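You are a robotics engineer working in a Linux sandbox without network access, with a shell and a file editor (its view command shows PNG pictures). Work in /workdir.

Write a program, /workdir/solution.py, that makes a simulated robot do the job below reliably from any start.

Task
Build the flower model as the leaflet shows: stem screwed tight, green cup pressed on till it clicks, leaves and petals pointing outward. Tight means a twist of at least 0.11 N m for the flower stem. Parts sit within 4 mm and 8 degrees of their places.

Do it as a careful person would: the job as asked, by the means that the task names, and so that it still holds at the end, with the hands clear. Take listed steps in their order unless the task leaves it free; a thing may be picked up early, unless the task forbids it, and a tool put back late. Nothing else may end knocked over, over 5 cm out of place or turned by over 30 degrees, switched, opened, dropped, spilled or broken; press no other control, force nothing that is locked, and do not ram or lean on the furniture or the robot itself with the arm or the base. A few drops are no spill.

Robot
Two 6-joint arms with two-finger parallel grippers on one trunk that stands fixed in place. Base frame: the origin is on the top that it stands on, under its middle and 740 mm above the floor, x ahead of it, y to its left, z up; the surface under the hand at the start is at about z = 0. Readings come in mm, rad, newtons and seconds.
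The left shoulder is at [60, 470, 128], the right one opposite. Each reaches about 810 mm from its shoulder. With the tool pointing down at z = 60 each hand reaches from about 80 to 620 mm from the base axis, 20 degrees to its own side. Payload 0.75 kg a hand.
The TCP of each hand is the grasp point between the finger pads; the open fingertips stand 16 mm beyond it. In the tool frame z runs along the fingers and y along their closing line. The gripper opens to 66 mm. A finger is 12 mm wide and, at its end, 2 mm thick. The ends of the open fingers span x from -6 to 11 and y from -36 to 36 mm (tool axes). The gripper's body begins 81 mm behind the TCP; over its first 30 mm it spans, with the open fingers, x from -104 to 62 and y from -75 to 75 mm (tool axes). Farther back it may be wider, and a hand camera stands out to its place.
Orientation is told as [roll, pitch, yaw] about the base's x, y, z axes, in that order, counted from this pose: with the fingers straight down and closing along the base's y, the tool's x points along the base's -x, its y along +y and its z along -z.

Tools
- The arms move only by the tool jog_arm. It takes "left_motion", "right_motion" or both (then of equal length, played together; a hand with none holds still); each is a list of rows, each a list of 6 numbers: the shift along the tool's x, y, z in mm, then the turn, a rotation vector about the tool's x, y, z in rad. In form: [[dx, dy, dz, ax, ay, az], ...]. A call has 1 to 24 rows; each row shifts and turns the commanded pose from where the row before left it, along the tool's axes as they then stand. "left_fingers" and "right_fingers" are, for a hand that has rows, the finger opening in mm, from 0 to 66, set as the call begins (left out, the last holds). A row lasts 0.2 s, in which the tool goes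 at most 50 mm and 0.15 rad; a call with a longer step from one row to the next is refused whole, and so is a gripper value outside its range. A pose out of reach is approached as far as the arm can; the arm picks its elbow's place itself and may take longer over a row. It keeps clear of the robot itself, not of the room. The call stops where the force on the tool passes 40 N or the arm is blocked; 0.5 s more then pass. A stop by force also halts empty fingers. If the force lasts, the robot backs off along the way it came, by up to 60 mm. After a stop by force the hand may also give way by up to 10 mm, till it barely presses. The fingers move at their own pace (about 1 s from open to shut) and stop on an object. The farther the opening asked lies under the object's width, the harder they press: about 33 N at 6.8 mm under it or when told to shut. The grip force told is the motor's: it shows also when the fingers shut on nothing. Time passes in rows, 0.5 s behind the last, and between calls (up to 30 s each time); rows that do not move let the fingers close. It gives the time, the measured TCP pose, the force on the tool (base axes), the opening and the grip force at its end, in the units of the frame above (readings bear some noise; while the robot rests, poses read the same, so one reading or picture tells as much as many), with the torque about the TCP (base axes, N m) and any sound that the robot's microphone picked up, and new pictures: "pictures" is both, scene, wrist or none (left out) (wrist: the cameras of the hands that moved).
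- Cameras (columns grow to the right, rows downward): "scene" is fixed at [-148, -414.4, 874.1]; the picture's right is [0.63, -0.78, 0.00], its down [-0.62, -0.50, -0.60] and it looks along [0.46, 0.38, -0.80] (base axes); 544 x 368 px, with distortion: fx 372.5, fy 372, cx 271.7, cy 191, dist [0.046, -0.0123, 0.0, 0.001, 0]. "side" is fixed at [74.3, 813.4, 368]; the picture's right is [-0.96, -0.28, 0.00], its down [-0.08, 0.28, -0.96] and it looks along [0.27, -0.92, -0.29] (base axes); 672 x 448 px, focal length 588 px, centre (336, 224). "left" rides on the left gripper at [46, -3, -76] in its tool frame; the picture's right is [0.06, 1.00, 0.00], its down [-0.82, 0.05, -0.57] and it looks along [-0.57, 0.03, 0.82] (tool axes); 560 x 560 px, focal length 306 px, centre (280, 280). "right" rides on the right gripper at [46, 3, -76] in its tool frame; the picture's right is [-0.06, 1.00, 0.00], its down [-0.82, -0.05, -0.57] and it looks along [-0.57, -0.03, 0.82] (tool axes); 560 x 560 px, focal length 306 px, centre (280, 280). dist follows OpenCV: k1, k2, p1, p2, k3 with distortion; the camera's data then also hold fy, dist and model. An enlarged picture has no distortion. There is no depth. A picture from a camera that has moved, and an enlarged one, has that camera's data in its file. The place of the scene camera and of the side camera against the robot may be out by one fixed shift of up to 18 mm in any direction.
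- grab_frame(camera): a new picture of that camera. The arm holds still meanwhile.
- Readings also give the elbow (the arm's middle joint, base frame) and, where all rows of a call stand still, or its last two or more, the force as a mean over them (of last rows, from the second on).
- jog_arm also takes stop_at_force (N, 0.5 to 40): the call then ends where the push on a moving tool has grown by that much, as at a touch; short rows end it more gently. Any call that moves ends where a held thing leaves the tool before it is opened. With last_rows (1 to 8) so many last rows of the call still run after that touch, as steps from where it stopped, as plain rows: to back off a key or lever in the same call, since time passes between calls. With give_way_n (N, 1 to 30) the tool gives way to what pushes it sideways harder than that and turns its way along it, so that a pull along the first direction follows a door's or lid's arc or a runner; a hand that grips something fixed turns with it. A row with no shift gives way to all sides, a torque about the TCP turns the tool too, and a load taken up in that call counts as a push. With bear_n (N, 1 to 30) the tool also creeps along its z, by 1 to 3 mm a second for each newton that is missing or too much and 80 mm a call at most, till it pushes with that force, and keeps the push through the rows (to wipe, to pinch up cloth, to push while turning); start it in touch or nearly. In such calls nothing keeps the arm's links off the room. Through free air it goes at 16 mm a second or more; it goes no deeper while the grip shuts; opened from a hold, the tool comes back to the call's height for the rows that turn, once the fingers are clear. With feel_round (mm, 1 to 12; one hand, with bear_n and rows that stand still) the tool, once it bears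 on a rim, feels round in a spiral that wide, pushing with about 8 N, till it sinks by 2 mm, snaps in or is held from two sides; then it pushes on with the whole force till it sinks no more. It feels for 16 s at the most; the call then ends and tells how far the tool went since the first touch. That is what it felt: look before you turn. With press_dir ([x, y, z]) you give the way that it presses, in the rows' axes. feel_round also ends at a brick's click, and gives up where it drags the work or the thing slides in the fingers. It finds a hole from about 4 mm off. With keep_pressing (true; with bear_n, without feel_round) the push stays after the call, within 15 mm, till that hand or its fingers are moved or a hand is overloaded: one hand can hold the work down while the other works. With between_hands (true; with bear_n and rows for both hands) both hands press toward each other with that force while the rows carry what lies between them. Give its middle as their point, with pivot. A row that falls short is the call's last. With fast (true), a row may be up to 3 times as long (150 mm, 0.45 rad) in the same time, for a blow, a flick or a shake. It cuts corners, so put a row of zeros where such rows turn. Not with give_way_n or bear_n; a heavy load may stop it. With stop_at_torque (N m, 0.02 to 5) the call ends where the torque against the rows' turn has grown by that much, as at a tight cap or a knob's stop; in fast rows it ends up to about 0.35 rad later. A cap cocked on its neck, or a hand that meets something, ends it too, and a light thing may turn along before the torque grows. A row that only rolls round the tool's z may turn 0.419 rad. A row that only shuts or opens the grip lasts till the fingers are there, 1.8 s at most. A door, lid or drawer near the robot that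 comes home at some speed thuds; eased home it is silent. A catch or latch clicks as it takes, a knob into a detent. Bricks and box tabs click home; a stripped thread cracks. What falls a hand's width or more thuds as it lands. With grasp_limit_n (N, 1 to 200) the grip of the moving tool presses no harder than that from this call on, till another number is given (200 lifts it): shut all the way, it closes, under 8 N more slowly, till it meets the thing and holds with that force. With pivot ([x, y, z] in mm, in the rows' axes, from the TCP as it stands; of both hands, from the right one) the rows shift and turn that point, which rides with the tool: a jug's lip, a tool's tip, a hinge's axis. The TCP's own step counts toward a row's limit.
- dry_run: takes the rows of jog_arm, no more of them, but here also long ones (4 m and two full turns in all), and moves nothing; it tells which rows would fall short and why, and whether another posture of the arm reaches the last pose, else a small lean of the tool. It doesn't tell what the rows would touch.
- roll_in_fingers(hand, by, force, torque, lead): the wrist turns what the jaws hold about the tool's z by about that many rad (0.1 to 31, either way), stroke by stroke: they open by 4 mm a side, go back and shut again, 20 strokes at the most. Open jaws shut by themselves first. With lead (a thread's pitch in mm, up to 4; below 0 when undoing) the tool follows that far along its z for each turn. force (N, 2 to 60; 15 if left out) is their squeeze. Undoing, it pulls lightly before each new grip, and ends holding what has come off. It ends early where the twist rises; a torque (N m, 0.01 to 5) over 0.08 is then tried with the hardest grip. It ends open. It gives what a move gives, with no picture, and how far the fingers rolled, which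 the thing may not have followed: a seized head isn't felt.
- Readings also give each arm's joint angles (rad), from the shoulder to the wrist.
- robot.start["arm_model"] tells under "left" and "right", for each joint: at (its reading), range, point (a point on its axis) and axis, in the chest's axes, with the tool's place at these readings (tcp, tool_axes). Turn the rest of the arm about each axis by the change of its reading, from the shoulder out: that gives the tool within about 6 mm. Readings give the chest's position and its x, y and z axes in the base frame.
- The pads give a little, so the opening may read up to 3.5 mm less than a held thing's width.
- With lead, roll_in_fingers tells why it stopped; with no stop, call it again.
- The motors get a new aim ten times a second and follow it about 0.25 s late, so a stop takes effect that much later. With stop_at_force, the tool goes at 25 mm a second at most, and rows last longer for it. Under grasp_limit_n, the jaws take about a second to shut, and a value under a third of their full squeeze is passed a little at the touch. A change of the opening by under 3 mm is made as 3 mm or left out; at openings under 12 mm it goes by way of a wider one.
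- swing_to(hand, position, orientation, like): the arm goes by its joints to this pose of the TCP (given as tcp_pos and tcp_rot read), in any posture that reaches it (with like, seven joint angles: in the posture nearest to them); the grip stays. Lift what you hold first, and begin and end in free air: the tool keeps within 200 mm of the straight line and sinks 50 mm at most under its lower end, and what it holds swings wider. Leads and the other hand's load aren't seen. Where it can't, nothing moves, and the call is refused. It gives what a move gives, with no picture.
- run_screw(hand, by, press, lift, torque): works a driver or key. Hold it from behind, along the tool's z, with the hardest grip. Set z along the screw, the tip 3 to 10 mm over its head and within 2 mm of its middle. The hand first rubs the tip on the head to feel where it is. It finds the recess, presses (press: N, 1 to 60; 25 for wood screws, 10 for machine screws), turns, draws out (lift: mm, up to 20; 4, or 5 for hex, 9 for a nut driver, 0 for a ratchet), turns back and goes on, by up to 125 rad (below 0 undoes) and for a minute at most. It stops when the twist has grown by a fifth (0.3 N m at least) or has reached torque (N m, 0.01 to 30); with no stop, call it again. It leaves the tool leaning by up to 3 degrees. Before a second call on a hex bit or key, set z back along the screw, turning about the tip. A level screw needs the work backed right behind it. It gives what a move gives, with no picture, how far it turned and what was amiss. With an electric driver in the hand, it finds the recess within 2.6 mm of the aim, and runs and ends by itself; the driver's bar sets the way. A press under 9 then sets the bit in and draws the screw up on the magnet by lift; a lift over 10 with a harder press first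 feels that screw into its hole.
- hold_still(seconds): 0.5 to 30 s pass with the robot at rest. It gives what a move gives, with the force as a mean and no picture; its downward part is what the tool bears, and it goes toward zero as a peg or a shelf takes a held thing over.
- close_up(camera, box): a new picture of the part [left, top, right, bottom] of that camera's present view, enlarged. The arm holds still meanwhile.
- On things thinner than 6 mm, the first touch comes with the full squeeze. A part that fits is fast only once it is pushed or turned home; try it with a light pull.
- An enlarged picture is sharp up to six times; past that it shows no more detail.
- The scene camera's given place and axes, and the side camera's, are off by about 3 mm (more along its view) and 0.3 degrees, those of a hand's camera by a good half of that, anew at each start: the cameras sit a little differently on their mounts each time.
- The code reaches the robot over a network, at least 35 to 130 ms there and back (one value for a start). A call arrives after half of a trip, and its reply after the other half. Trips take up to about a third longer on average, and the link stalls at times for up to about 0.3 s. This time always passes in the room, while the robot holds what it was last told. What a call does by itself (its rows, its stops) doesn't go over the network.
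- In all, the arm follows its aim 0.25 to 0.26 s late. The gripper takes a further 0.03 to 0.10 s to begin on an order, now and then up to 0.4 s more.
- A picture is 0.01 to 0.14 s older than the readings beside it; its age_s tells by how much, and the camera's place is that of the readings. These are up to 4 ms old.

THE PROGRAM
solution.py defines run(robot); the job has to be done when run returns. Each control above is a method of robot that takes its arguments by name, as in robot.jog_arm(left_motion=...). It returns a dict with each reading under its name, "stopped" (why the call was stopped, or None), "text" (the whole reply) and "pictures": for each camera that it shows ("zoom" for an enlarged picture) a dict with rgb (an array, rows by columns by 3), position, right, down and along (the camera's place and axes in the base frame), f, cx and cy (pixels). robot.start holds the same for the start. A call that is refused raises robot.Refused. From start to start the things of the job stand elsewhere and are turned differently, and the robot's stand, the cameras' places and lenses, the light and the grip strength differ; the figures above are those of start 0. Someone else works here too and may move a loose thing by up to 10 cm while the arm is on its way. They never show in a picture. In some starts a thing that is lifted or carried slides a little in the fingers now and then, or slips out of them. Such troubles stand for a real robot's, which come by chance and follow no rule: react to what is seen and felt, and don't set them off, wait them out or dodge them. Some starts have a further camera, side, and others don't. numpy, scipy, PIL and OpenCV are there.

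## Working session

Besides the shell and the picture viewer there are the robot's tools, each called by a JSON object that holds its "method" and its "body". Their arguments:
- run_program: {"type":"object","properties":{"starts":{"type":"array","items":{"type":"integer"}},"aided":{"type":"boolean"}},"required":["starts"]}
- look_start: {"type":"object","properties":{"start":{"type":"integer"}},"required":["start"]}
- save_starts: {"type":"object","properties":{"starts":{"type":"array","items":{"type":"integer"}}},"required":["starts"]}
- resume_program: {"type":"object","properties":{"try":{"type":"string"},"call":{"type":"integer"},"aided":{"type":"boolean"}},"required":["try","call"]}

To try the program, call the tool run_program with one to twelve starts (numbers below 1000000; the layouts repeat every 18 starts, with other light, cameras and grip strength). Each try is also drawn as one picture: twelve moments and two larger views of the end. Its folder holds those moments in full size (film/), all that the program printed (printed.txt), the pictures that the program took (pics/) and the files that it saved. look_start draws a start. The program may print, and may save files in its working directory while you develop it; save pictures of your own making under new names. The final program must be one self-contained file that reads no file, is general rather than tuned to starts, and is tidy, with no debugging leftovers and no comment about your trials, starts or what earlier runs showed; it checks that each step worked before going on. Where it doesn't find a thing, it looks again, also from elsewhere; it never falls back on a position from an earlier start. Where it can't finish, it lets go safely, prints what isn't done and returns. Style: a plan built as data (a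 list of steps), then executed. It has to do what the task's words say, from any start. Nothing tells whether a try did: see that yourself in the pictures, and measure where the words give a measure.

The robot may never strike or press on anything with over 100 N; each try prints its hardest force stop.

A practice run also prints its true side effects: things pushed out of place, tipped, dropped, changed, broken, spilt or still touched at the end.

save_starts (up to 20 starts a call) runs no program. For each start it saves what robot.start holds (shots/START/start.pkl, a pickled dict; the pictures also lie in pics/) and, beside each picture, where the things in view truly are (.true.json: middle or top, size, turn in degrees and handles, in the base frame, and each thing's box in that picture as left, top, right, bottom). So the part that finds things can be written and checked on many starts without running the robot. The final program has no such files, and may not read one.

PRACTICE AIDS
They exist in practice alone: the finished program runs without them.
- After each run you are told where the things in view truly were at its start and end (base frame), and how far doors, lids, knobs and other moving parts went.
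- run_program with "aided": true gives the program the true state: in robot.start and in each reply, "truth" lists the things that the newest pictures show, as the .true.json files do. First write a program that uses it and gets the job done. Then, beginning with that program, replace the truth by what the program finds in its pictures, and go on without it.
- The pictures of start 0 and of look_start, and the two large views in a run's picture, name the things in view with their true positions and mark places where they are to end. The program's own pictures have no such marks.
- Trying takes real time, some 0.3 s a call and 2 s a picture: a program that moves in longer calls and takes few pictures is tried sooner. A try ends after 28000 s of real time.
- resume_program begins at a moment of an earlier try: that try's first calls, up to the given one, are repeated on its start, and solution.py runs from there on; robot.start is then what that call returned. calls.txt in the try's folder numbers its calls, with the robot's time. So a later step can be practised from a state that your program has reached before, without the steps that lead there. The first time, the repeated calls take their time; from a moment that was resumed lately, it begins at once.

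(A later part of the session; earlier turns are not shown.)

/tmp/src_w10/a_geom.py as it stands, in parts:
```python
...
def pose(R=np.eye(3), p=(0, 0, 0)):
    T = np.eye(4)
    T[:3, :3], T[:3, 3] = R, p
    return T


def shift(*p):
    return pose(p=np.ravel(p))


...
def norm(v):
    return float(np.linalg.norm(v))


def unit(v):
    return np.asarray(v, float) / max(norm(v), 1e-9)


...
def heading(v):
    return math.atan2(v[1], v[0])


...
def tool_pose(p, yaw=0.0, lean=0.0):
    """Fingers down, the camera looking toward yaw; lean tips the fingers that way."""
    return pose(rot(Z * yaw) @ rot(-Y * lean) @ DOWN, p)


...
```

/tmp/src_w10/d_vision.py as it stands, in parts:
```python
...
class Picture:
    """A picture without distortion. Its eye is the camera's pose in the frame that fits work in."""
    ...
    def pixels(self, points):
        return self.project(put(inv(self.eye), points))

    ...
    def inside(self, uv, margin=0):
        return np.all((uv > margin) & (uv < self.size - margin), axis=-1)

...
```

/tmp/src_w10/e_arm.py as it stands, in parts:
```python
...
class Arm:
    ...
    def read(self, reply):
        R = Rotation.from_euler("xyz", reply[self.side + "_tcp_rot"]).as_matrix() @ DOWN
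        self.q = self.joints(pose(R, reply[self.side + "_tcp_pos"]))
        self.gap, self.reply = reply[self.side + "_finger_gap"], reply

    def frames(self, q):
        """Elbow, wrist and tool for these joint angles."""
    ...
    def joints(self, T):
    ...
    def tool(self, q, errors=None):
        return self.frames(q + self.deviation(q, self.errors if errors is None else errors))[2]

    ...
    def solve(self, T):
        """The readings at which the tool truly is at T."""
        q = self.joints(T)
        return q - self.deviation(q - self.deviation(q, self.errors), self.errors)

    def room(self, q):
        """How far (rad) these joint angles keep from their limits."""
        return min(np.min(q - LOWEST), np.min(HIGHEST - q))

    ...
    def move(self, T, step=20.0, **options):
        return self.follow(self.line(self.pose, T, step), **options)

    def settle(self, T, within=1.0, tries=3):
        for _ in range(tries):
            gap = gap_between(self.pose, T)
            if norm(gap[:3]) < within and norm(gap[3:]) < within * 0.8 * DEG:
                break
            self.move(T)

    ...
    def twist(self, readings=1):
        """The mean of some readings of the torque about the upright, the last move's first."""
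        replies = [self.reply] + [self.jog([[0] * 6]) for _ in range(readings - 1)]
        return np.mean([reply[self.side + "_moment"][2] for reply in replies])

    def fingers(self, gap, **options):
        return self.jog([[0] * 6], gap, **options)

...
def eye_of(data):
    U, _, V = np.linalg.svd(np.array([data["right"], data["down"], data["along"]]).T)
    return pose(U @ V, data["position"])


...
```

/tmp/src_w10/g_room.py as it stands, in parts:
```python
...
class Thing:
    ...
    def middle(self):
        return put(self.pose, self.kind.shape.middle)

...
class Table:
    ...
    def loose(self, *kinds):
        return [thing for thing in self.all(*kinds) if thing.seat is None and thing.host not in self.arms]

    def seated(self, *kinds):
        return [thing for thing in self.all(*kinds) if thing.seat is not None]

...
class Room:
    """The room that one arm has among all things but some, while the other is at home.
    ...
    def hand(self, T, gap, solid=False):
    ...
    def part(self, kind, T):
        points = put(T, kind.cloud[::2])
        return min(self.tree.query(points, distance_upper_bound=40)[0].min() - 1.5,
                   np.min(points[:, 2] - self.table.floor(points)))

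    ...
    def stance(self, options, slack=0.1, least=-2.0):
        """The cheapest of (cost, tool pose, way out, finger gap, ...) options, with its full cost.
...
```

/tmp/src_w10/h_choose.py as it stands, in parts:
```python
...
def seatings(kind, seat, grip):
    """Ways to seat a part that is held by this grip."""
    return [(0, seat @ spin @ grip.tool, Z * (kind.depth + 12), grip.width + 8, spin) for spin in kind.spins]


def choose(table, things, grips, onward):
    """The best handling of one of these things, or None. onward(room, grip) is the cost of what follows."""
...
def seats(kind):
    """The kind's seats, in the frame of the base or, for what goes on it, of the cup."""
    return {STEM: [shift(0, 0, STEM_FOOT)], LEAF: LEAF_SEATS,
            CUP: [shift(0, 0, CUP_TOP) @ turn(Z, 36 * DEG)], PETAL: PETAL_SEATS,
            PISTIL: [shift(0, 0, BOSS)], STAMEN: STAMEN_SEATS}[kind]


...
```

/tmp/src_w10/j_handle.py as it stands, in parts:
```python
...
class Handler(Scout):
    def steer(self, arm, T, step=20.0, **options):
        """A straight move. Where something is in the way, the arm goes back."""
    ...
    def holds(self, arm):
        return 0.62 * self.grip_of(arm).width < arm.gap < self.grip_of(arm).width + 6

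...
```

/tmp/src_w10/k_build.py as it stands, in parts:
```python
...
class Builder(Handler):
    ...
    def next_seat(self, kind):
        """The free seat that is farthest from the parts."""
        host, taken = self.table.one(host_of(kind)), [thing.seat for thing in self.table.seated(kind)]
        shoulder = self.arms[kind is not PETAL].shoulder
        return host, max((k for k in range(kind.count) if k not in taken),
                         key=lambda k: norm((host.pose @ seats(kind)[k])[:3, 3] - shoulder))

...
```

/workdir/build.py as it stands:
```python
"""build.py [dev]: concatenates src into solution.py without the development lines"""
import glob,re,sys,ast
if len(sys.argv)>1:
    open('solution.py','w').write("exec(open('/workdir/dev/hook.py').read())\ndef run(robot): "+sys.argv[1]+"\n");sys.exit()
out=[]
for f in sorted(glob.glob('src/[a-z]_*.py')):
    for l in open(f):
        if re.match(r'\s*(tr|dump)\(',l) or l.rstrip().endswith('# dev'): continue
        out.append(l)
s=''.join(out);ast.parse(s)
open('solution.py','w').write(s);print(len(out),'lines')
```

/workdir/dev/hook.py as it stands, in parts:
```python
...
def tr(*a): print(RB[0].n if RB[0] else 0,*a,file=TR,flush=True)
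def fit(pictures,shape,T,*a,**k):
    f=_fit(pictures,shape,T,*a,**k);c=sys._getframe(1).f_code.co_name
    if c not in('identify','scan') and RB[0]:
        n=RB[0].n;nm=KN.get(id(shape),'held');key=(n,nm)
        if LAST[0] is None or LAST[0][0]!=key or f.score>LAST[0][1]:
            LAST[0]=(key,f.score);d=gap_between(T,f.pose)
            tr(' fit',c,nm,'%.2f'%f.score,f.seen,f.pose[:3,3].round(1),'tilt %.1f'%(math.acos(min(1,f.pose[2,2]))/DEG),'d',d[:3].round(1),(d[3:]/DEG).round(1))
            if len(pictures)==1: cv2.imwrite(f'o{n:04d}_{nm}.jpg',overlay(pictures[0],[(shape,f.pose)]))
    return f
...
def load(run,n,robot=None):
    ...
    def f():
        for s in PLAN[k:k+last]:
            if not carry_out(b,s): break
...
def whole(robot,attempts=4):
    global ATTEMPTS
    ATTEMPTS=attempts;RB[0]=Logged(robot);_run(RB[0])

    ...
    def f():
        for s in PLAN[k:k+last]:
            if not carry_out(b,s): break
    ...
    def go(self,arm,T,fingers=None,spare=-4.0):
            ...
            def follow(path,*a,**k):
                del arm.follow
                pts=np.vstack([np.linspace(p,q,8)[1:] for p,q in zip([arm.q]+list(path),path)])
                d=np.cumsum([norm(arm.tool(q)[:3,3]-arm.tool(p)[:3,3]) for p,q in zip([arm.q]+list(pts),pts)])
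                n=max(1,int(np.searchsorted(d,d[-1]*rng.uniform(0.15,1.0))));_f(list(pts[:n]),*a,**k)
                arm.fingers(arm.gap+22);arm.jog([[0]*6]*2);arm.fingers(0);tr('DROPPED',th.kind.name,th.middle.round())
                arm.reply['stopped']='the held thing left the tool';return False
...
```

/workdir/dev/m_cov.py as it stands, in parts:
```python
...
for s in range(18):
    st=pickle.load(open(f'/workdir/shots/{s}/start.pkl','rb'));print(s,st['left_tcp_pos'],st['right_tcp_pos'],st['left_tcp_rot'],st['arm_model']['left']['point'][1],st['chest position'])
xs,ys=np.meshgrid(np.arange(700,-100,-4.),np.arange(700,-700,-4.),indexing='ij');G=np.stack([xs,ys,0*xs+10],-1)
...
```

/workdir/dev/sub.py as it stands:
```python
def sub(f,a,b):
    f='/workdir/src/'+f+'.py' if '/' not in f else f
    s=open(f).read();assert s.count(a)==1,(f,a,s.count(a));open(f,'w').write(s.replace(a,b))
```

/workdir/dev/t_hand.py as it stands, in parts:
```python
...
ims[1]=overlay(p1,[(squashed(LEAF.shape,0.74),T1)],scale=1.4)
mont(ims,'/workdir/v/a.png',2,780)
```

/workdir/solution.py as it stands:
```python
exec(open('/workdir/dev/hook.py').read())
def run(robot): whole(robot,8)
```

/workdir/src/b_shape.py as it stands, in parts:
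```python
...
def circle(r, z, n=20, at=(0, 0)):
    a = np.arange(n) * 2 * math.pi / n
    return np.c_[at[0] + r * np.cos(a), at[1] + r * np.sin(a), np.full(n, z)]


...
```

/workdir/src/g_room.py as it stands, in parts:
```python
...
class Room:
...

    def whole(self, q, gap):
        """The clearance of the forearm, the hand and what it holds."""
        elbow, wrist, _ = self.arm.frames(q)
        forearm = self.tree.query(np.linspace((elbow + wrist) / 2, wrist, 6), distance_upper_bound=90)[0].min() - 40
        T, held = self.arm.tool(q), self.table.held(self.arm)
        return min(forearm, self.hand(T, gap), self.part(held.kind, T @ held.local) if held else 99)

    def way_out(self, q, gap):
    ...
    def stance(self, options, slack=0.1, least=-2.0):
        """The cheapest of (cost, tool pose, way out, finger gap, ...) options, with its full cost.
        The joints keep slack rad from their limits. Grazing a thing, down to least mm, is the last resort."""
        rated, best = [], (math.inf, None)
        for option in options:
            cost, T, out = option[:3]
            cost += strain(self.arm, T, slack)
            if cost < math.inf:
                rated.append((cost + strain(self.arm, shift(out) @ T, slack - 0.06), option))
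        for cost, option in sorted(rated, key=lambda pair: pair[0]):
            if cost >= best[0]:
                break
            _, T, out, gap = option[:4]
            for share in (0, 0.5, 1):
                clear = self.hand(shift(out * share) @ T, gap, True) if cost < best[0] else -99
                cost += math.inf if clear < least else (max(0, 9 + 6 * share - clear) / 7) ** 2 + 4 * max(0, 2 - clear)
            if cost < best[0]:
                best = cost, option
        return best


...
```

```bash
cd /workdir; ls runs/081_start106/state0[12]*; cat >> dev/hook.py <<'E'
def spin_base(robot,run,n):
    b=load(run,n,robot);base=b.table.one(BASE);arm=min(b.arms,key=lambda e:norm(e.shoulder-base.middle))
    at=lambda roll,z=85:tool_pose(base.pose[:3,3]+z*Z,heading(base.middle-arm.shoulder)-roll)
    beside=lambda:at(0,105)@shift(55,0,0)
    b.go(arm,beside(),34);b.steer(arm,at(0),10);arm.follow([arm.solve(at(-1))]);arm.settle(at(-1),0.7);arm.fingers(0,grasp_limit_n=200)
    for roll in np.linspace(-1,0.5,11)[1:]:
        arm.follow([arm.solve(at(roll))]);print(round(roll,2),round(arm.twist(3),3),arm.reply[arm.side+'_ft_force'][2])
    arm.move(arm.pose,free=False);arm.fingers(34);b.steer(arm,beside(),12)
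E
python3 build.py "spin_base(robot,'081_start106',222)"
```

```text
runs/081_start106/state0109.pkl
runs/081_start106/state0222.pkl
runs/081_start106/state0281.pkl
```

{"method": "resume_program", "body": {"try": "081_start106", "call": 222}}

```text
start 106: the program ran to its end; ended at 410 s after 40 calls; force stops 0; side effects: none; picture: runs/082_start106/film.png
truly, at the start (base frame, mm): flower model base middle [256.0, 46.0, 26.0], turned 87.0 degrees; model petal middle [258.0, 398.0, 14.0], turned -45.0 degrees; model petal middle [345.0, 334.0, 35.0], turned -90.0 degrees; model petal middle [430.0, 334.0, 35.0], turned -90.0 degrees; model petal middle [300.0, 214.0, 35.0], turned -90.0 degrees; model petal middle [390.0, 214.0, 35.0], turned -90.0 degrees; model leaf middle [460.0, -290.0, 41.0], turned -90.0 degrees; model leaf middle [395.0, -290.0, 41.0], turned -90.0 degrees; model stamen middle [253.0, -145.0, 44.0], turned -90.0 degrees; model stamen middle [253.0, -187.0, 44.0], turned -90.0 degrees; model stamen middle [253.0, -229.0, 44.0], turned -90.0 degrees; model stamen middle [253.0, -271.0, 44.0], turned -90.0 degrees; model stamen middle [253.0, -313.0, 44.0], turned -90.0 degrees; model pistil middle [196.0, -188.0, 47.0], turned 141.0 degrees; flower stem middle [305.0, -180.0, 67.0], turned -90.0 degrees; sepal cup middle [400.0, -145.0, 34.0], turned -90.0 degrees
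truly, at the end (base frame, mm): flower model base middle [256.0, 45.0, 26.0], turned 87.0 degrees; model petal middle [258.0, 398.0, 14.0], turned -45.0 degrees; model petal middle [345.0, 334.0, 35.0], turned -90.0 degrees; model petal middle [430.0, 334.0, 35.0], turned -90.0 degrees; model petal middle [300.0, 214.0, 35.0], turned -90.0 degrees; model petal middle [390.0, 214.0, 35.0], turned -90.0 degrees; model leaf middle [460.0, -291.0, 41.0], turned -90.0 degrees; model leaf middle [395.0, -291.0, 41.0], turned -90.0 degrees; model stamen middle [253.0, -145.0, 44.0], turned -90.0 degrees; model stamen middle [253.0, -187.0, 44.0], turned -90.0 degrees; model stamen middle [253.0, -229.0, 44.0], turned -90.0 degrees; model stamen middle [253.0, -271.0, 44.0], turned -90.0 degrees; model stamen middle [253.0, -313.0, 44.0], turned -90.0 degrees; model pistil middle [196.0, -188.0, 47.0], turned 141.0 degrees; flower stem middle [256.0, 45.0, 91.0], turned -101.0 degrees; sepal cup middle [400.0, -145.0, 34.0], turned -90.0 degrees
-0.85 0.23 0.4
-0.7 0.19 0.9
-0.55 0.393 0.4
-0.4 0.237 0.6
-0.25 0.123 -0.4
-0.1 0.347 1.0
0.05 0.267 -0.3
0.2 0.133 -0.4
0.35 0.207 0.8
0.5 0.423 0.1
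```

```bash
cd /workdir; python3 - <<'E'
s=open('dev/hook.py').read()
s=s.replace("""        arm.follow([arm.solve(at(roll))]);print(""","""        arm.follow([arm.solve(at(roll,92))]);print(""")
s=s.replace("""    arm.move(arm.pose,free=False);arm.fingers(34);b.steer(arm,beside(),12)""","""    arm.move(at(0.5,84),2);arm.fingers(34);b.steer(arm,beside(),12)""")
open('dev/hook.py','w').write(s)
E
```

```text
(no output)
```

{"method": "resume_program", "body": {"try": "081_start106", "call": 222}}

```text
start 106: the program ran to its end; ended at 410 s after 40 calls; force stops 0; side effects: none; picture: runs/083_start106/film.png
truly, at the start (base frame, mm): flower model base middle [256.0, 46.0, 26.0], turned 87.0 degrees; model petal middle [258.0, 398.0, 14.0], turned -45.0 degrees; model petal middle [345.0, 334.0, 35.0], turned -90.0 degrees; model petal middle [430.0, 334.0, 35.0], turned -90.0 degrees; model petal middle [300.0, 214.0, 35.0], turned -90.0 degrees; model petal middle [390.0, 214.0, 35.0], turned -90.0 degrees; model leaf middle [460.0, -290.0, 41.0], turned -90.0 degrees; model leaf middle [395.0, -290.0, 41.0], turned -90.0 degrees; model stamen middle [253.0, -145.0, 44.0], turned -90.0 degrees; model stamen middle [253.0, -187.0, 44.0], turned -90.0 degrees; model stamen middle [253.0, -229.0, 44.0], turned -90.0 degrees; model stamen middle [253.0, -271.0, 44.0], turned -90.0 degrees; model stamen middle [253.0, -313.0, 44.0], turned -90.0 degrees; model pistil middle [196.0, -188.0, 47.0], turned 141.0 degrees; flower stem middle [305.0, -180.0, 67.0], turned -90.0 degrees; sepal cup middle [400.0, -145.0, 34.0], turned -90.0 degrees
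truly, at the end (base frame, mm): flower model base middle [256.0, 42.0, 26.0], turned 6.0 degrees; model petal middle [258.0, 398.0, 14.0], turned -45.0 degrees; model petal middle [345.0, 334.0, 35.0], turned -90.0 degrees; model petal middle [430.0, 334.0, 35.0], turned -90.0 degrees; model petal middle [300.0, 214.0, 35.0], turned -90.0 degrees; model petal middle [390.0, 214.0, 35.0], turned -90.0 degrees; model leaf middle [460.0, -291.0, 41.0], turned -90.0 degrees; model leaf middle [395.0, -291.0, 41.0], turned -90.0 degrees; model stamen middle [253.0, -145.0, 44.0], turned -90.0 degrees; model stamen middle [253.0, -187.0, 44.0], turned -90.0 degrees; model stamen middle [253.0, -229.0, 44.0], turned -90.0 degrees; model stamen middle [253.0, -271.0, 44.0], turned -90.0 degrees; model stamen middle [253.0, -313.0, 44.0], turned -90.0 degrees; model pistil middle [196.0, -188.0, 47.0], turned 141.0 degrees; flower stem middle [256.0, 42.0, 91.0], turned -180.0 degrees; sepal cup middle [400.0, -145.0, 34.0], turned -90.0 degrees
-0.85 0.037 -13.9
-0.7 0.03 -17.3
-0.55 -0.003 -16.9
-0.4 0.003 -12.8
-0.25 -0.003 -13.2
-0.1 0.023 -18.0
0.05 0.003 -17.6
0.2 -0.003 -14.5
0.35 0.053 -14.6
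0.5 0.01 -14.5
```

```bash
cd /workdir; grep -n -B8 -A14 "SETBACK the fingers" runs/081_start108/trace.txt | sed 's/  */ /g' | cut -c1-150; N=$(grep "SETBACK the fingers" runs/081_start108/trace.txt | cut -d' ' -f1); sed -n "$((N-10)),$((N+16))p" runs/081_start108/calls.log | cut -c1-220
```

```text
236-408 bear 3 [0. 0. 0.] [-0.8 0.3 -7.7] [9.9, -15.1, 2.9] None
237-409 bear 3 [0. 0. 0.] [-0.5 0.1 -1.4] [10.2, -15.5, 5.4] None
238-409 height True -1.1
239-413 fit spot petal 0.89 291 [320.9 -62.3 170.4] tilt 3.5 d [ 1.7 -0.6 -1.8] [0.4 2.4 0.1]
240-413 SEATED petal [ 1.7 -0.6 -1.8 0.4 2.3 0.1]
241-413 STATE put in petal 2
242-416 fit spot petal 0.93 217 [177.4 327.2 16.7] tilt 33.7 d [-2.3 0.6 2.4] [0.8 1.3 1.5]
243-419 fit spot petal 0.95 221 [177.4 327. 15.3] tilt 32.9 d [ 0.7 0.1 -1.2] [-0.3 -1. 0. ]
244:426 SETBACK the fingers do not get round the petal
245-426 STATE setback
246-429 fit spot petal 0.96 253 [300.7 205.6 25.8] tilt 3.5 d [-1.6 -0.7 4.3] [0.3 0.8 0.4]
247-432 fit spot petal 0.96 262 [300.9 205.5 23.9] tilt 2.7 d [ 0.2 0.1 -1.9] [ 0.2 -0.8 -0. ]
248-435 TAKE petal left cost 2.5 lean 3 off [ 0.6 -0.3 0.3 -0.1 0. -0.1] gap 12.2
249-437 fit in_fingers held 0.92 80 [301.3 204.7 42.9] tilt 2.3 d [ 0.4 -0.1 0.3] [-0.2 -0.5 -0.1]
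250-437 EXAMINED 0 0.92 80 [ 0.4 -0.1 0.3 -0.2 -0.5 -0.1] True
251-441 fit in_fingers held 0.86 79 [ 94.2 -20.8 37.5] tilt 26.0 d [ 0.2 0.1 -0.1] [-0.1 0. -0. ]
252-441 EXAMINED 0 0.86 79 [ 0.2 0.1 -0.1 -0.1 0. -0. ] True
253-447 fit spot petal 0.96 227 [ 92.6 -21.5 12.6] tilt 30.0 d [-0.1 -0.1 -0.3] [-0.3 3.8 -0.1]
254-451 fit spot petal 0.86 248 [ 92.5 -24.4 12. ] tilt 30.0 d [-1.4 -2.1 -1.5] [ 0.5 0. -0.2]
255-454 fit spot petal 0.82 244 [ 93.7 -23.1 12.2] tilt 31.3 d [1.4 0.2 1. ] [-0.1 1.3 -0.4]
256-459 TAKE petal right cost 2.0 lean 11 off [ 0.4 0.3 0.7 0.1 -0.1 0.2] gap 12.2
257-461 fit in_fingers held 0.63 91 [ 92.9 -23.8 16.2] tilt 31.6 d [-0. 0. -0.1] [ 0. -0.2 0.4]
258-461 fit in_fingers held 0.95 96 [ 91.8 -24.8 15.5] tilt 30.4 d [-0.9 0. -1.5] [ 0.1 -1.5 0.3]
416 t=None close_up {'camera': 'left', 'box': [140, 142, 406, 408]} 
417 t=605.6 jog_arm {'left_motion': 1, 'left_fingers': 32.0} pos [204.6, 361.9, 63.7] F [-5.4, -0.4, -0.9] M [-0.03, -0.19, 0.08] gap 32.3 0.1 | 
418 t=606.8 jog_arm {'left_motion': 3} pos [193.0, 349.0, 44.1] F [1.2, 0.1, 2.9] M [0.01, 0.17, -0.14] gap 32.3 0.0 | 
419 t=None close_up {'camera': 'left', 'box': [125, 159, 419, 453]} 
420 t=607.8 jog_arm {'left_motion': 1} pos [192.3, 348.7, 42.0] F [5.7, 0.0, -1.4] M [-0.04, 0.14, -0.15] gap 32.3 0.1 | 
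421 t=609.0 jog_arm {'left_motion': 4} pos [188.0, 343.6, 34.2] F [1.7, 0.3, 3.2] M [-0.01, 0.2, -0.12] gap 32.3 0.1 | left hand out of reach, approached as far as the arm can: row 3 (row 3: the arm would meet the robot'
422 t=609.8 jog_arm {'left_motion': 1} pos [187.9, 343.5, 34.1] F [1.3, 0.4, 2.9] M [0.04, 0.21, -0.13] gap 32.3 0.1 | left hand out of reach, approached as far as the arm can: row 1 (row 1: the arm would meet the robot'
423 t=610.6 jog_arm {'left_motion': 1} pos [187.7, 343.5, 34.0] F [0.9, 0.7, 3.1] M [-0.01, 0.18, -0.14] gap 32.3 0.1 | left hand out of reach, approached as far as the arm can: row 1 (row 1: the arm would meet the robot
424 t=611.5 jog_arm {'left_motion': 1} pos [187.6, 343.5, 34.0] F [0.5, -0.6, 4.3] M [0.02, 0.14, -0.13] gap 32.3 0.0 | left hand out of reach, approached as far as the arm can: row 1 (row 1: the arm would meet the robot
425 t=612.3 jog_arm {'left_motion': 1} pos [187.5, 343.5, 33.9] F [0.5, 1.1, 3.4] M [0.03, 0.17, -0.12] gap 32.3 0.0 | left hand out of reach, approached as far as the arm can: row 1 (row 1: the arm would meet the robot'
426 t=613.9 jog_arm {'left_motion': 5} pos [204.7, 362.1, 65.8] F [0.2, -1.5, -5.2] M [-0.04, -0.21, 0.1] gap 32.3 0.1 | 
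427 t=623.6 jog_arm {'left_motion': 19, 'left_fingers': 32.0} pos [302.4, 197.3, 87.7] F [0.4, -0.7, 2.8] M [0.08, 0.2, -0.02] gap 32.3 0.0 | 
428 t=None grab_frame {'camera': 'left'} 
429 t=None close_up {'camera': 'left', 'box': [143, 136, 400, 393]} 
430 t=625.0 jog_arm {'left_motion': 1, 'left_fingers': 32.0} pos [300.8, 198.1, 90.5] F [1.0, -0.6, -4.5] M [-0.23, -0.09, 0.04] gap 32.3 0.1 | 
431 t=626.2 jog_arm {'left_motion': 3} pos [300.8, 200.3, 63.6] F [0.5, -1.0, 2.6] M [0.12, 0.18, 0.04] gap 32.3 0.0 | 
432 t=None close_up {'camera': 'left', 'box': [130, 162, 411, 443]} 
433 t=627.2 jog_arm {'left_motion': 1} pos [299.8, 199.7, 61.8] F [5.1, -6.6, -2.4] M [0.24, 0.08, -0.03] gap 32.3 0.0 | 
434 t=628.6 jog_arm {'left_motion': 4} pos [300.4, 201.6, 43.9] F [1.0, -1.1, 2.1] M [0.12, 0.17, 0.05] gap 32.3 0.0 | 
435 t=629.8 jog_arm {'left_motion': 1, 'grasp_limit_n': 200, 'left_fingers': 0.0} pos [300.9, 202.3, 43.1] F [0.6, -2.3, 4.5] M [0.09, 0.04, -0.03] gap 12.2 32.8 | 
436 t=631.2 jog_arm {'left_motion': 4} pos [301.4, 201.2, 62.5] F [0.9, -0.1, -5.4] M [-0.14, -0.16, 0.04] gap 12.2 32.9 | 
437 t=None close_up {'camera': 'left', 'box': [110, 169, 430, 489]} 
438 t=637.0 jog_arm {'left_motion': 24} pos [228.7, 89.8, 208.8] F [-3.0, 6.2, -1.7] M [0.21, 0.0, -0.07] gap 12.2 33.1 | 
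439 t=642.4 jog_arm {'left_motion': 24} pos [100.3, -12.3, 91.1] F [1.8, -0.9, 2.2] M [0.17, 0.01, -0.14] gap 12.2 33.1 | 
440 t=643.6 jog_arm {'left_motion': 3} pos [100.4, -12.0, 52.7] F [1.1, -0.6, 2.9] M [0.15, 0.02, -0.12] gap 12.2 33.1 | 
441 t=None close_up {'camera': 'left', 'box': [108, 170, 430, 492]} 
442 t=644.7 jog_arm {'left_motion': 1} pos [99.7, -13.3, 53.2] F [-1.5, 8.4, 0.2] M [-0.15, 0.0, 0.12] gap 12.2 33.2 | 
```

```bash
cd /tmp/w; cat > /workdir/dev/t_106.py <<'E'
exec(open('/workdir/dev/hook.py').read())
b=load('081_start106',565);tb=b.table
for a in b.arms: print(a.side,a.pose[:3,3].round(),a.gap)
host,number=b.next_seat(STAMEN);seat=host.pose@seats(STAMEN)[number]
print('seat',seat[:3,3].round())
for k in range(3):
    plan=choose(tb,tb.loose(STAMEN),STAMEN.grips,lambda room,grip:room.stance(seatings(STAMEN,seat,grip))[0])
    arm=plan.arm;T=plan.tool@shift(0,0,-APPROACH);q=arm.solve(T);room=Room(tb,arm)
    print(round(plan.cost,1),arm.side,plan.thing.middle.round(),'tool z',plan.tool[:3,2].round(2),'x',plan.tool[:3,0].round(2),'open',plan.opening,'hand',round(room.hand(T,plan.opening),1),'whole',round(room.whole(q,plan.opening),1),round(room.whole(q,max(arm.gap,plan.opening)),1),'joint room',round(arm.room(q),2))
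    elbow,wrist,_=arm.frames(q);print('  forearm',room.tree.query(np.linspace((elbow+wrist)/2,wrist,6))[0].round()-40)
    plan.thing.tries.append(plan.tool)
E
python3 /workdir/dev/t_106.py
```

```text
left [357. 497. 330.] 32.0
right [254.  43. 246.] 44.2
seat [268.  79. 173.]
3.0 left [ 252. -144.   46.] tool z [ 0.68 -0.19 -0.7 ] x [ 0.68 -0.19  0.71] open 31.6 hand 13.2 whole -1.3 -1.3 joint room 0.23
  forearm [14.  0. -1.  7. 23. 46.]
5.1 left [ 252. -144.   46.] tool z [ 0.74 -0.21 -0.64] x [-0.62  0.18 -0.77] open 31.6 hand 9.9 whole -9.8 -9.8 joint room 0.29
  forearm [  9.  -7. -10.  -2.  14.  39.]
5.5 left [ 249. -185.   44.] tool z [ 0.67 -0.41 -0.62] x [ 0.53 -0.32  0.79] open 24.6 hand 11.1 whole -1.9 -1.9 joint room 0.39
  forearm [23.  8. -2.  6. 15. 34.]
```

```bash
cd /workdir; python3 - <<'E'
exec(open('dev/sub.py').read())
sub('g_room','''    def whole(self, q, gap):
        """The clearance of the forearm, the hand and what it holds."""
        elbow, wrist, _ = self.arm.frames(q)
        forearm = self.tree.query(np.linspace((elbow + wrist) / 2, wrist, 6), distance_upper_bound=90)[0].min() - 40
        T, held = self.arm.tool(q), self.table.held(self.arm)
        return min(forearm, self.hand(T, gap), self.part(held.kind, T @ held.local) if held else 99)
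''','''    def forearm(self, q):
        elbow, wrist, _ = self.arm.frames(q)
        return self.tree.query(np.linspace((elbow + wrist) / 2, wrist, 6), distance_upper_bound=90)[0].min() - 40

    def whole(self, q, gap):
        """The clearance of the forearm, the hand and what it holds."""
        T, held = self.arm.tool(q), self.table.held(self.arm)
        return min(self.forearm(q), self.hand(T, gap), self.part(held.kind, T @ held.local) if held else 99)
''')
sub('g_room','''                clear = self.hand(shift(out * share) @ T, gap, True) if cost < best[0] else -99
''','''                U = shift(out * share) @ T
                clear = min(self.hand(U, gap, True), self.forearm(self.arm.joints(U))) if cost < best[0] else -99
''')
E
cat > dev/t_fore.py <<'E'
exec(open('/workdir/dev/hook.py').read())
from multiprocessing import Pool
_fa=Room.forearm
def one(a):
    run,n=a;b=load(run,n);tb=b.table
    kind=next((k for k in PARTS if len(tb.seated(k))<k.count),None)
    if kind is None or not tb.loose(kind) or any(map(tb.held,b.arms)): return
    host,number=b.next_seat(kind);seat=host.pose@seats(kind)[number];out=[]
    for new in (0,1):
        Room.forearm=_fa if new else (lambda s,q:99)
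        plan=choose(tb,tb.loose(kind),kind.grips,lambda room,grip:room.stance(seatings(kind,seat,grip))[0])
        if not plan: out.append(None);continue
        room=Room(tb,plan.arm,plan.thing);o=room.stance(seatings(kind,seat,plan.grip))[1]
        out.append((round(float(plan.cost),1),plan.arm.side,round(_fa(room,plan.arm.solve(plan.tool)).clip(-99,99)),round(_fa(room,plan.arm.solve(o[1])).clip(-99,99)) if o else None))
    if out[0]!=out[1]: return run,n,kind.name,out
    return 0
jobs=[(r.split('/')[-1],int(f[-8:-4])) for r in sorted(glob.glob('/workdir/runs/074_*')+glob.glob('/workdir/runs/081_*')+glob.glob('/workdir/runs/075_*')) for f in sorted(glob.glob(r+'/state*.pkl'))]
with Pool(os.cpu_count()) as p: res=p.map(one,jobs,1)
print(len(jobs),sum(r==0 for r in res))
for r in res:
    if r: print(*r)
E
cd /tmp/w; nproc; time OMP_NUM_THREADS=1 python3 /workdir/dev/t_fore.py
```

```text
2
368 278
074_start53 661 stamen [(3.3, 'left', -5, 99), (4.7, 'right', 99, 13)]
074_start53 698 stamen [(2.7, 'left', -14, 99), (2.9, 'right', 34, 99)]
074_start62 642 stamen [(2.6, 'left', 29, 99), (3.5, 'right', 99, 99)]
074_start68 608 stamen [(3.3, 'left', 18, 99), (3.7, 'left', 42, 99)]
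075_start81 897 stamen [(1.3, 'left', 13, 99), (1.4, 'left', 13, 99)]
075_start81 961 stamen [(17.1, 'left', 11, 99), (17.6, 'left', 11, 99)]
081_start106 565 stamen [(3.0, 'left', -2, 99), (16.1, 'left', 0, 99)]
081_start106 566 stamen [(5.5, 'left', -6, 99), (21.1, 'left', 0, 99)]
real	1m6.734s
user	2m8.031s
sys	0m1.265s
```

```bash
cd /tmp/w; cat > /workdir/dev/t_arm.py <<'E'
exec(open('/workdir/dev/hook.py').read())
ims=[]
for s in range(18):
    st=pickle.load(open(f'/workdir/shots/{s}/start.pkl','rb'))
    class R: start=st
    for cam in ('side','scene'):
        if cam not in st['pictures']: continue
        d=st['pictures'][cam];p=Picture(d,eye_of(d))
        for side in ('left','right'):
            a=Arm(R,side);e,w,T=a.frames(a.q);pts=np.linspace((e+w)/2,w,6);uv=p.pixels(pts);z=put(inv(p.eye),pts)[:,2]
            if p.inside(uv,20).all() and z.min()>50:
                r=40*p.f/z;S=4
                im=cv2.resize(np.clip((p.rgb/255)**0.5*255,0,255).astype(np.uint8)[...,::-1].copy(),None,fx=S,fy=S,interpolation=cv2.INTER_CUBIC)
                for u,rr in zip(uv,r): cv2.circle(im,tuple((u*S).astype(int)),int(rr*S),(0,255,255),1)
                c=(uv.mean(0)*S).astype(int);h=int(r.max()*S*3.5)
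                im=cv2.copyMakeBorder(im,h,h,h,h,0)[c[1]:c[1]+2*h,c[0]:c[0]+2*h]
                ims.append((r.mean(),cv2.resize(im,(430,430))))
ims.sort(key=lambda x:-x[0]);print(len(ims),[round(x[0]) for x in ims])
sel=[x[1] for x in ims[:12:2]]
cv2.imwrite('/workdir/v/a.png',np.vstack([np.hstack(sel[:3]),np.hstack(sel[3:6])]))
E
python3 /workdir/dev/t_arm.py
```

```text
44 [32, 32, 32, 31, 27, 26, 26, 25, 25, 23, 22, 22, 22, 22, 22, 22, 21, 21, 21, 20, 20, 19, 19, 18, 18, 17, 17, 17, 17, 17, 17, 16, 16, 16, 16, 15, 14, 13, 13, 12, 12, 10, 10, 9]
```

View /workdir/v/a.png

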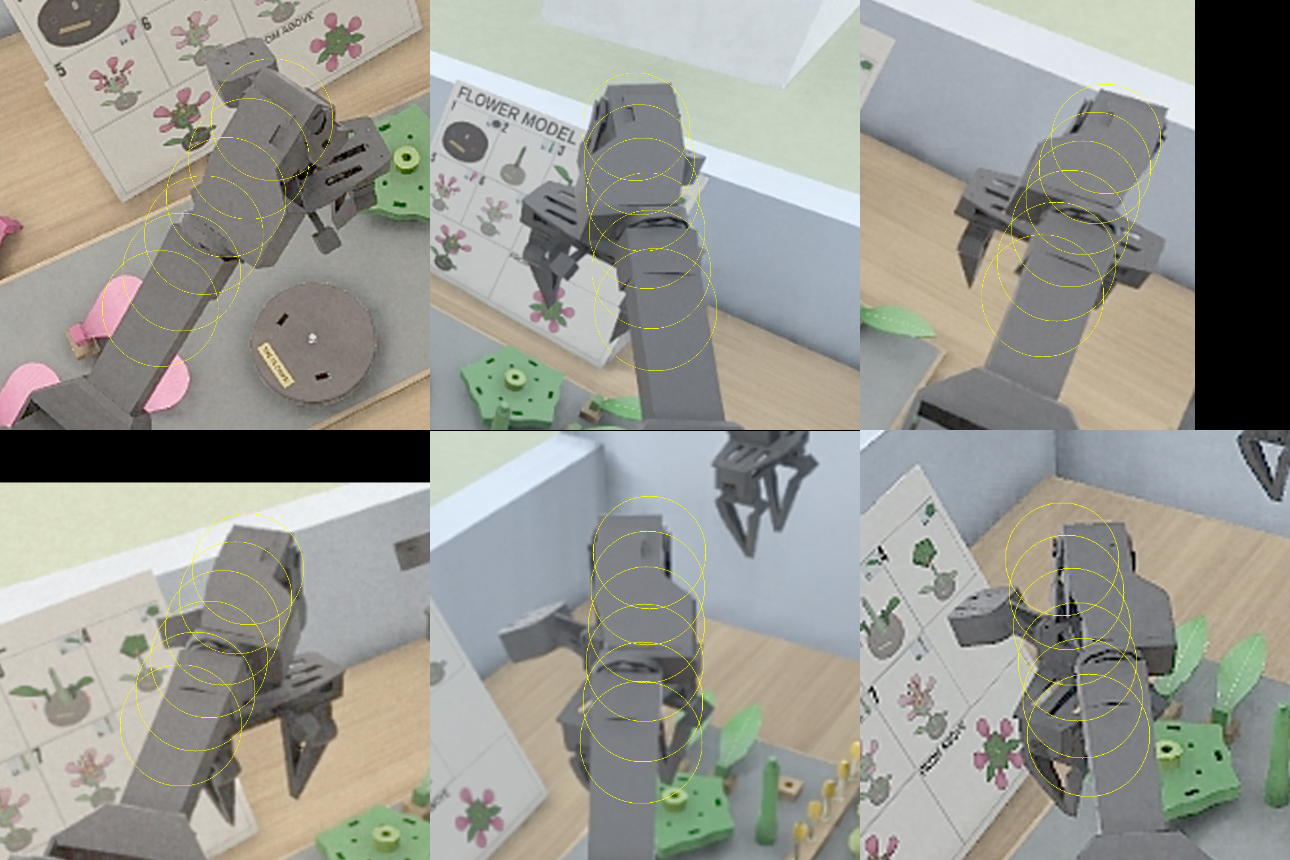

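```bash
cd /workdir; grep -n -A3 "def unit" src/a_geom.py; python3 - <<'E'
exec(open('dev/sub.py').read())
sub('g_room','''        elbow, wrist, _ = self.arm.frames(q)
        return self.tree.query(np.linspace((elbow + wrist) / 2, wrist, 6), distance_upper_bound=90)[0].min() - 40
''','''        """The clearance of a tube that ends in a flat housing."""
        elbow, wrist, T = self.arm.frames(q)
        spine = np.linspace((elbow + wrist) / 2, wrist, 6)
        across = np.outer([0, 0, 16, 16, 16, 12], unit(np.cross(wrist - elbow, T[:3, 2])))
        return self.tree.query(np.vstack([spine + across, spine - across]), distance_upper_bound=80)[0].min() - 29
''')
E
cd /tmp/w; time OMP_NUM_THREADS=1 python3 /workdir/dev/t_fore.py
```

```text
68:def unit(v):
69-    return np.asarray(v, float) / max(norm(v), 1e-9)
70-
71-
368 281
074_start53 698 stamen [(2.7, 'left', -3, 99), (2.9, 'right', 37, 99)]
074_start62 642 stamen [(2.6, 'left', 33, 99), (3.5, 'right', 99, 99)]
074_start68 608 stamen [(3.3, 'left', 27, 99), (3.7, 'left', 42, 99)]
081_start106 565 stamen [(3.0, 'left', 9, 99), (6.3, 'left', 2, 99)]
081_start106 566 stamen [(5.5, 'left', 5, 99), (6.3, 'left', 2, 99)]
real	1m9.830s
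user	2m14.763s
sys	0m1.285s
```

```bash
cd /workdir; python3 build.py "whole(robot,8)"
```

```text
(no output)
```

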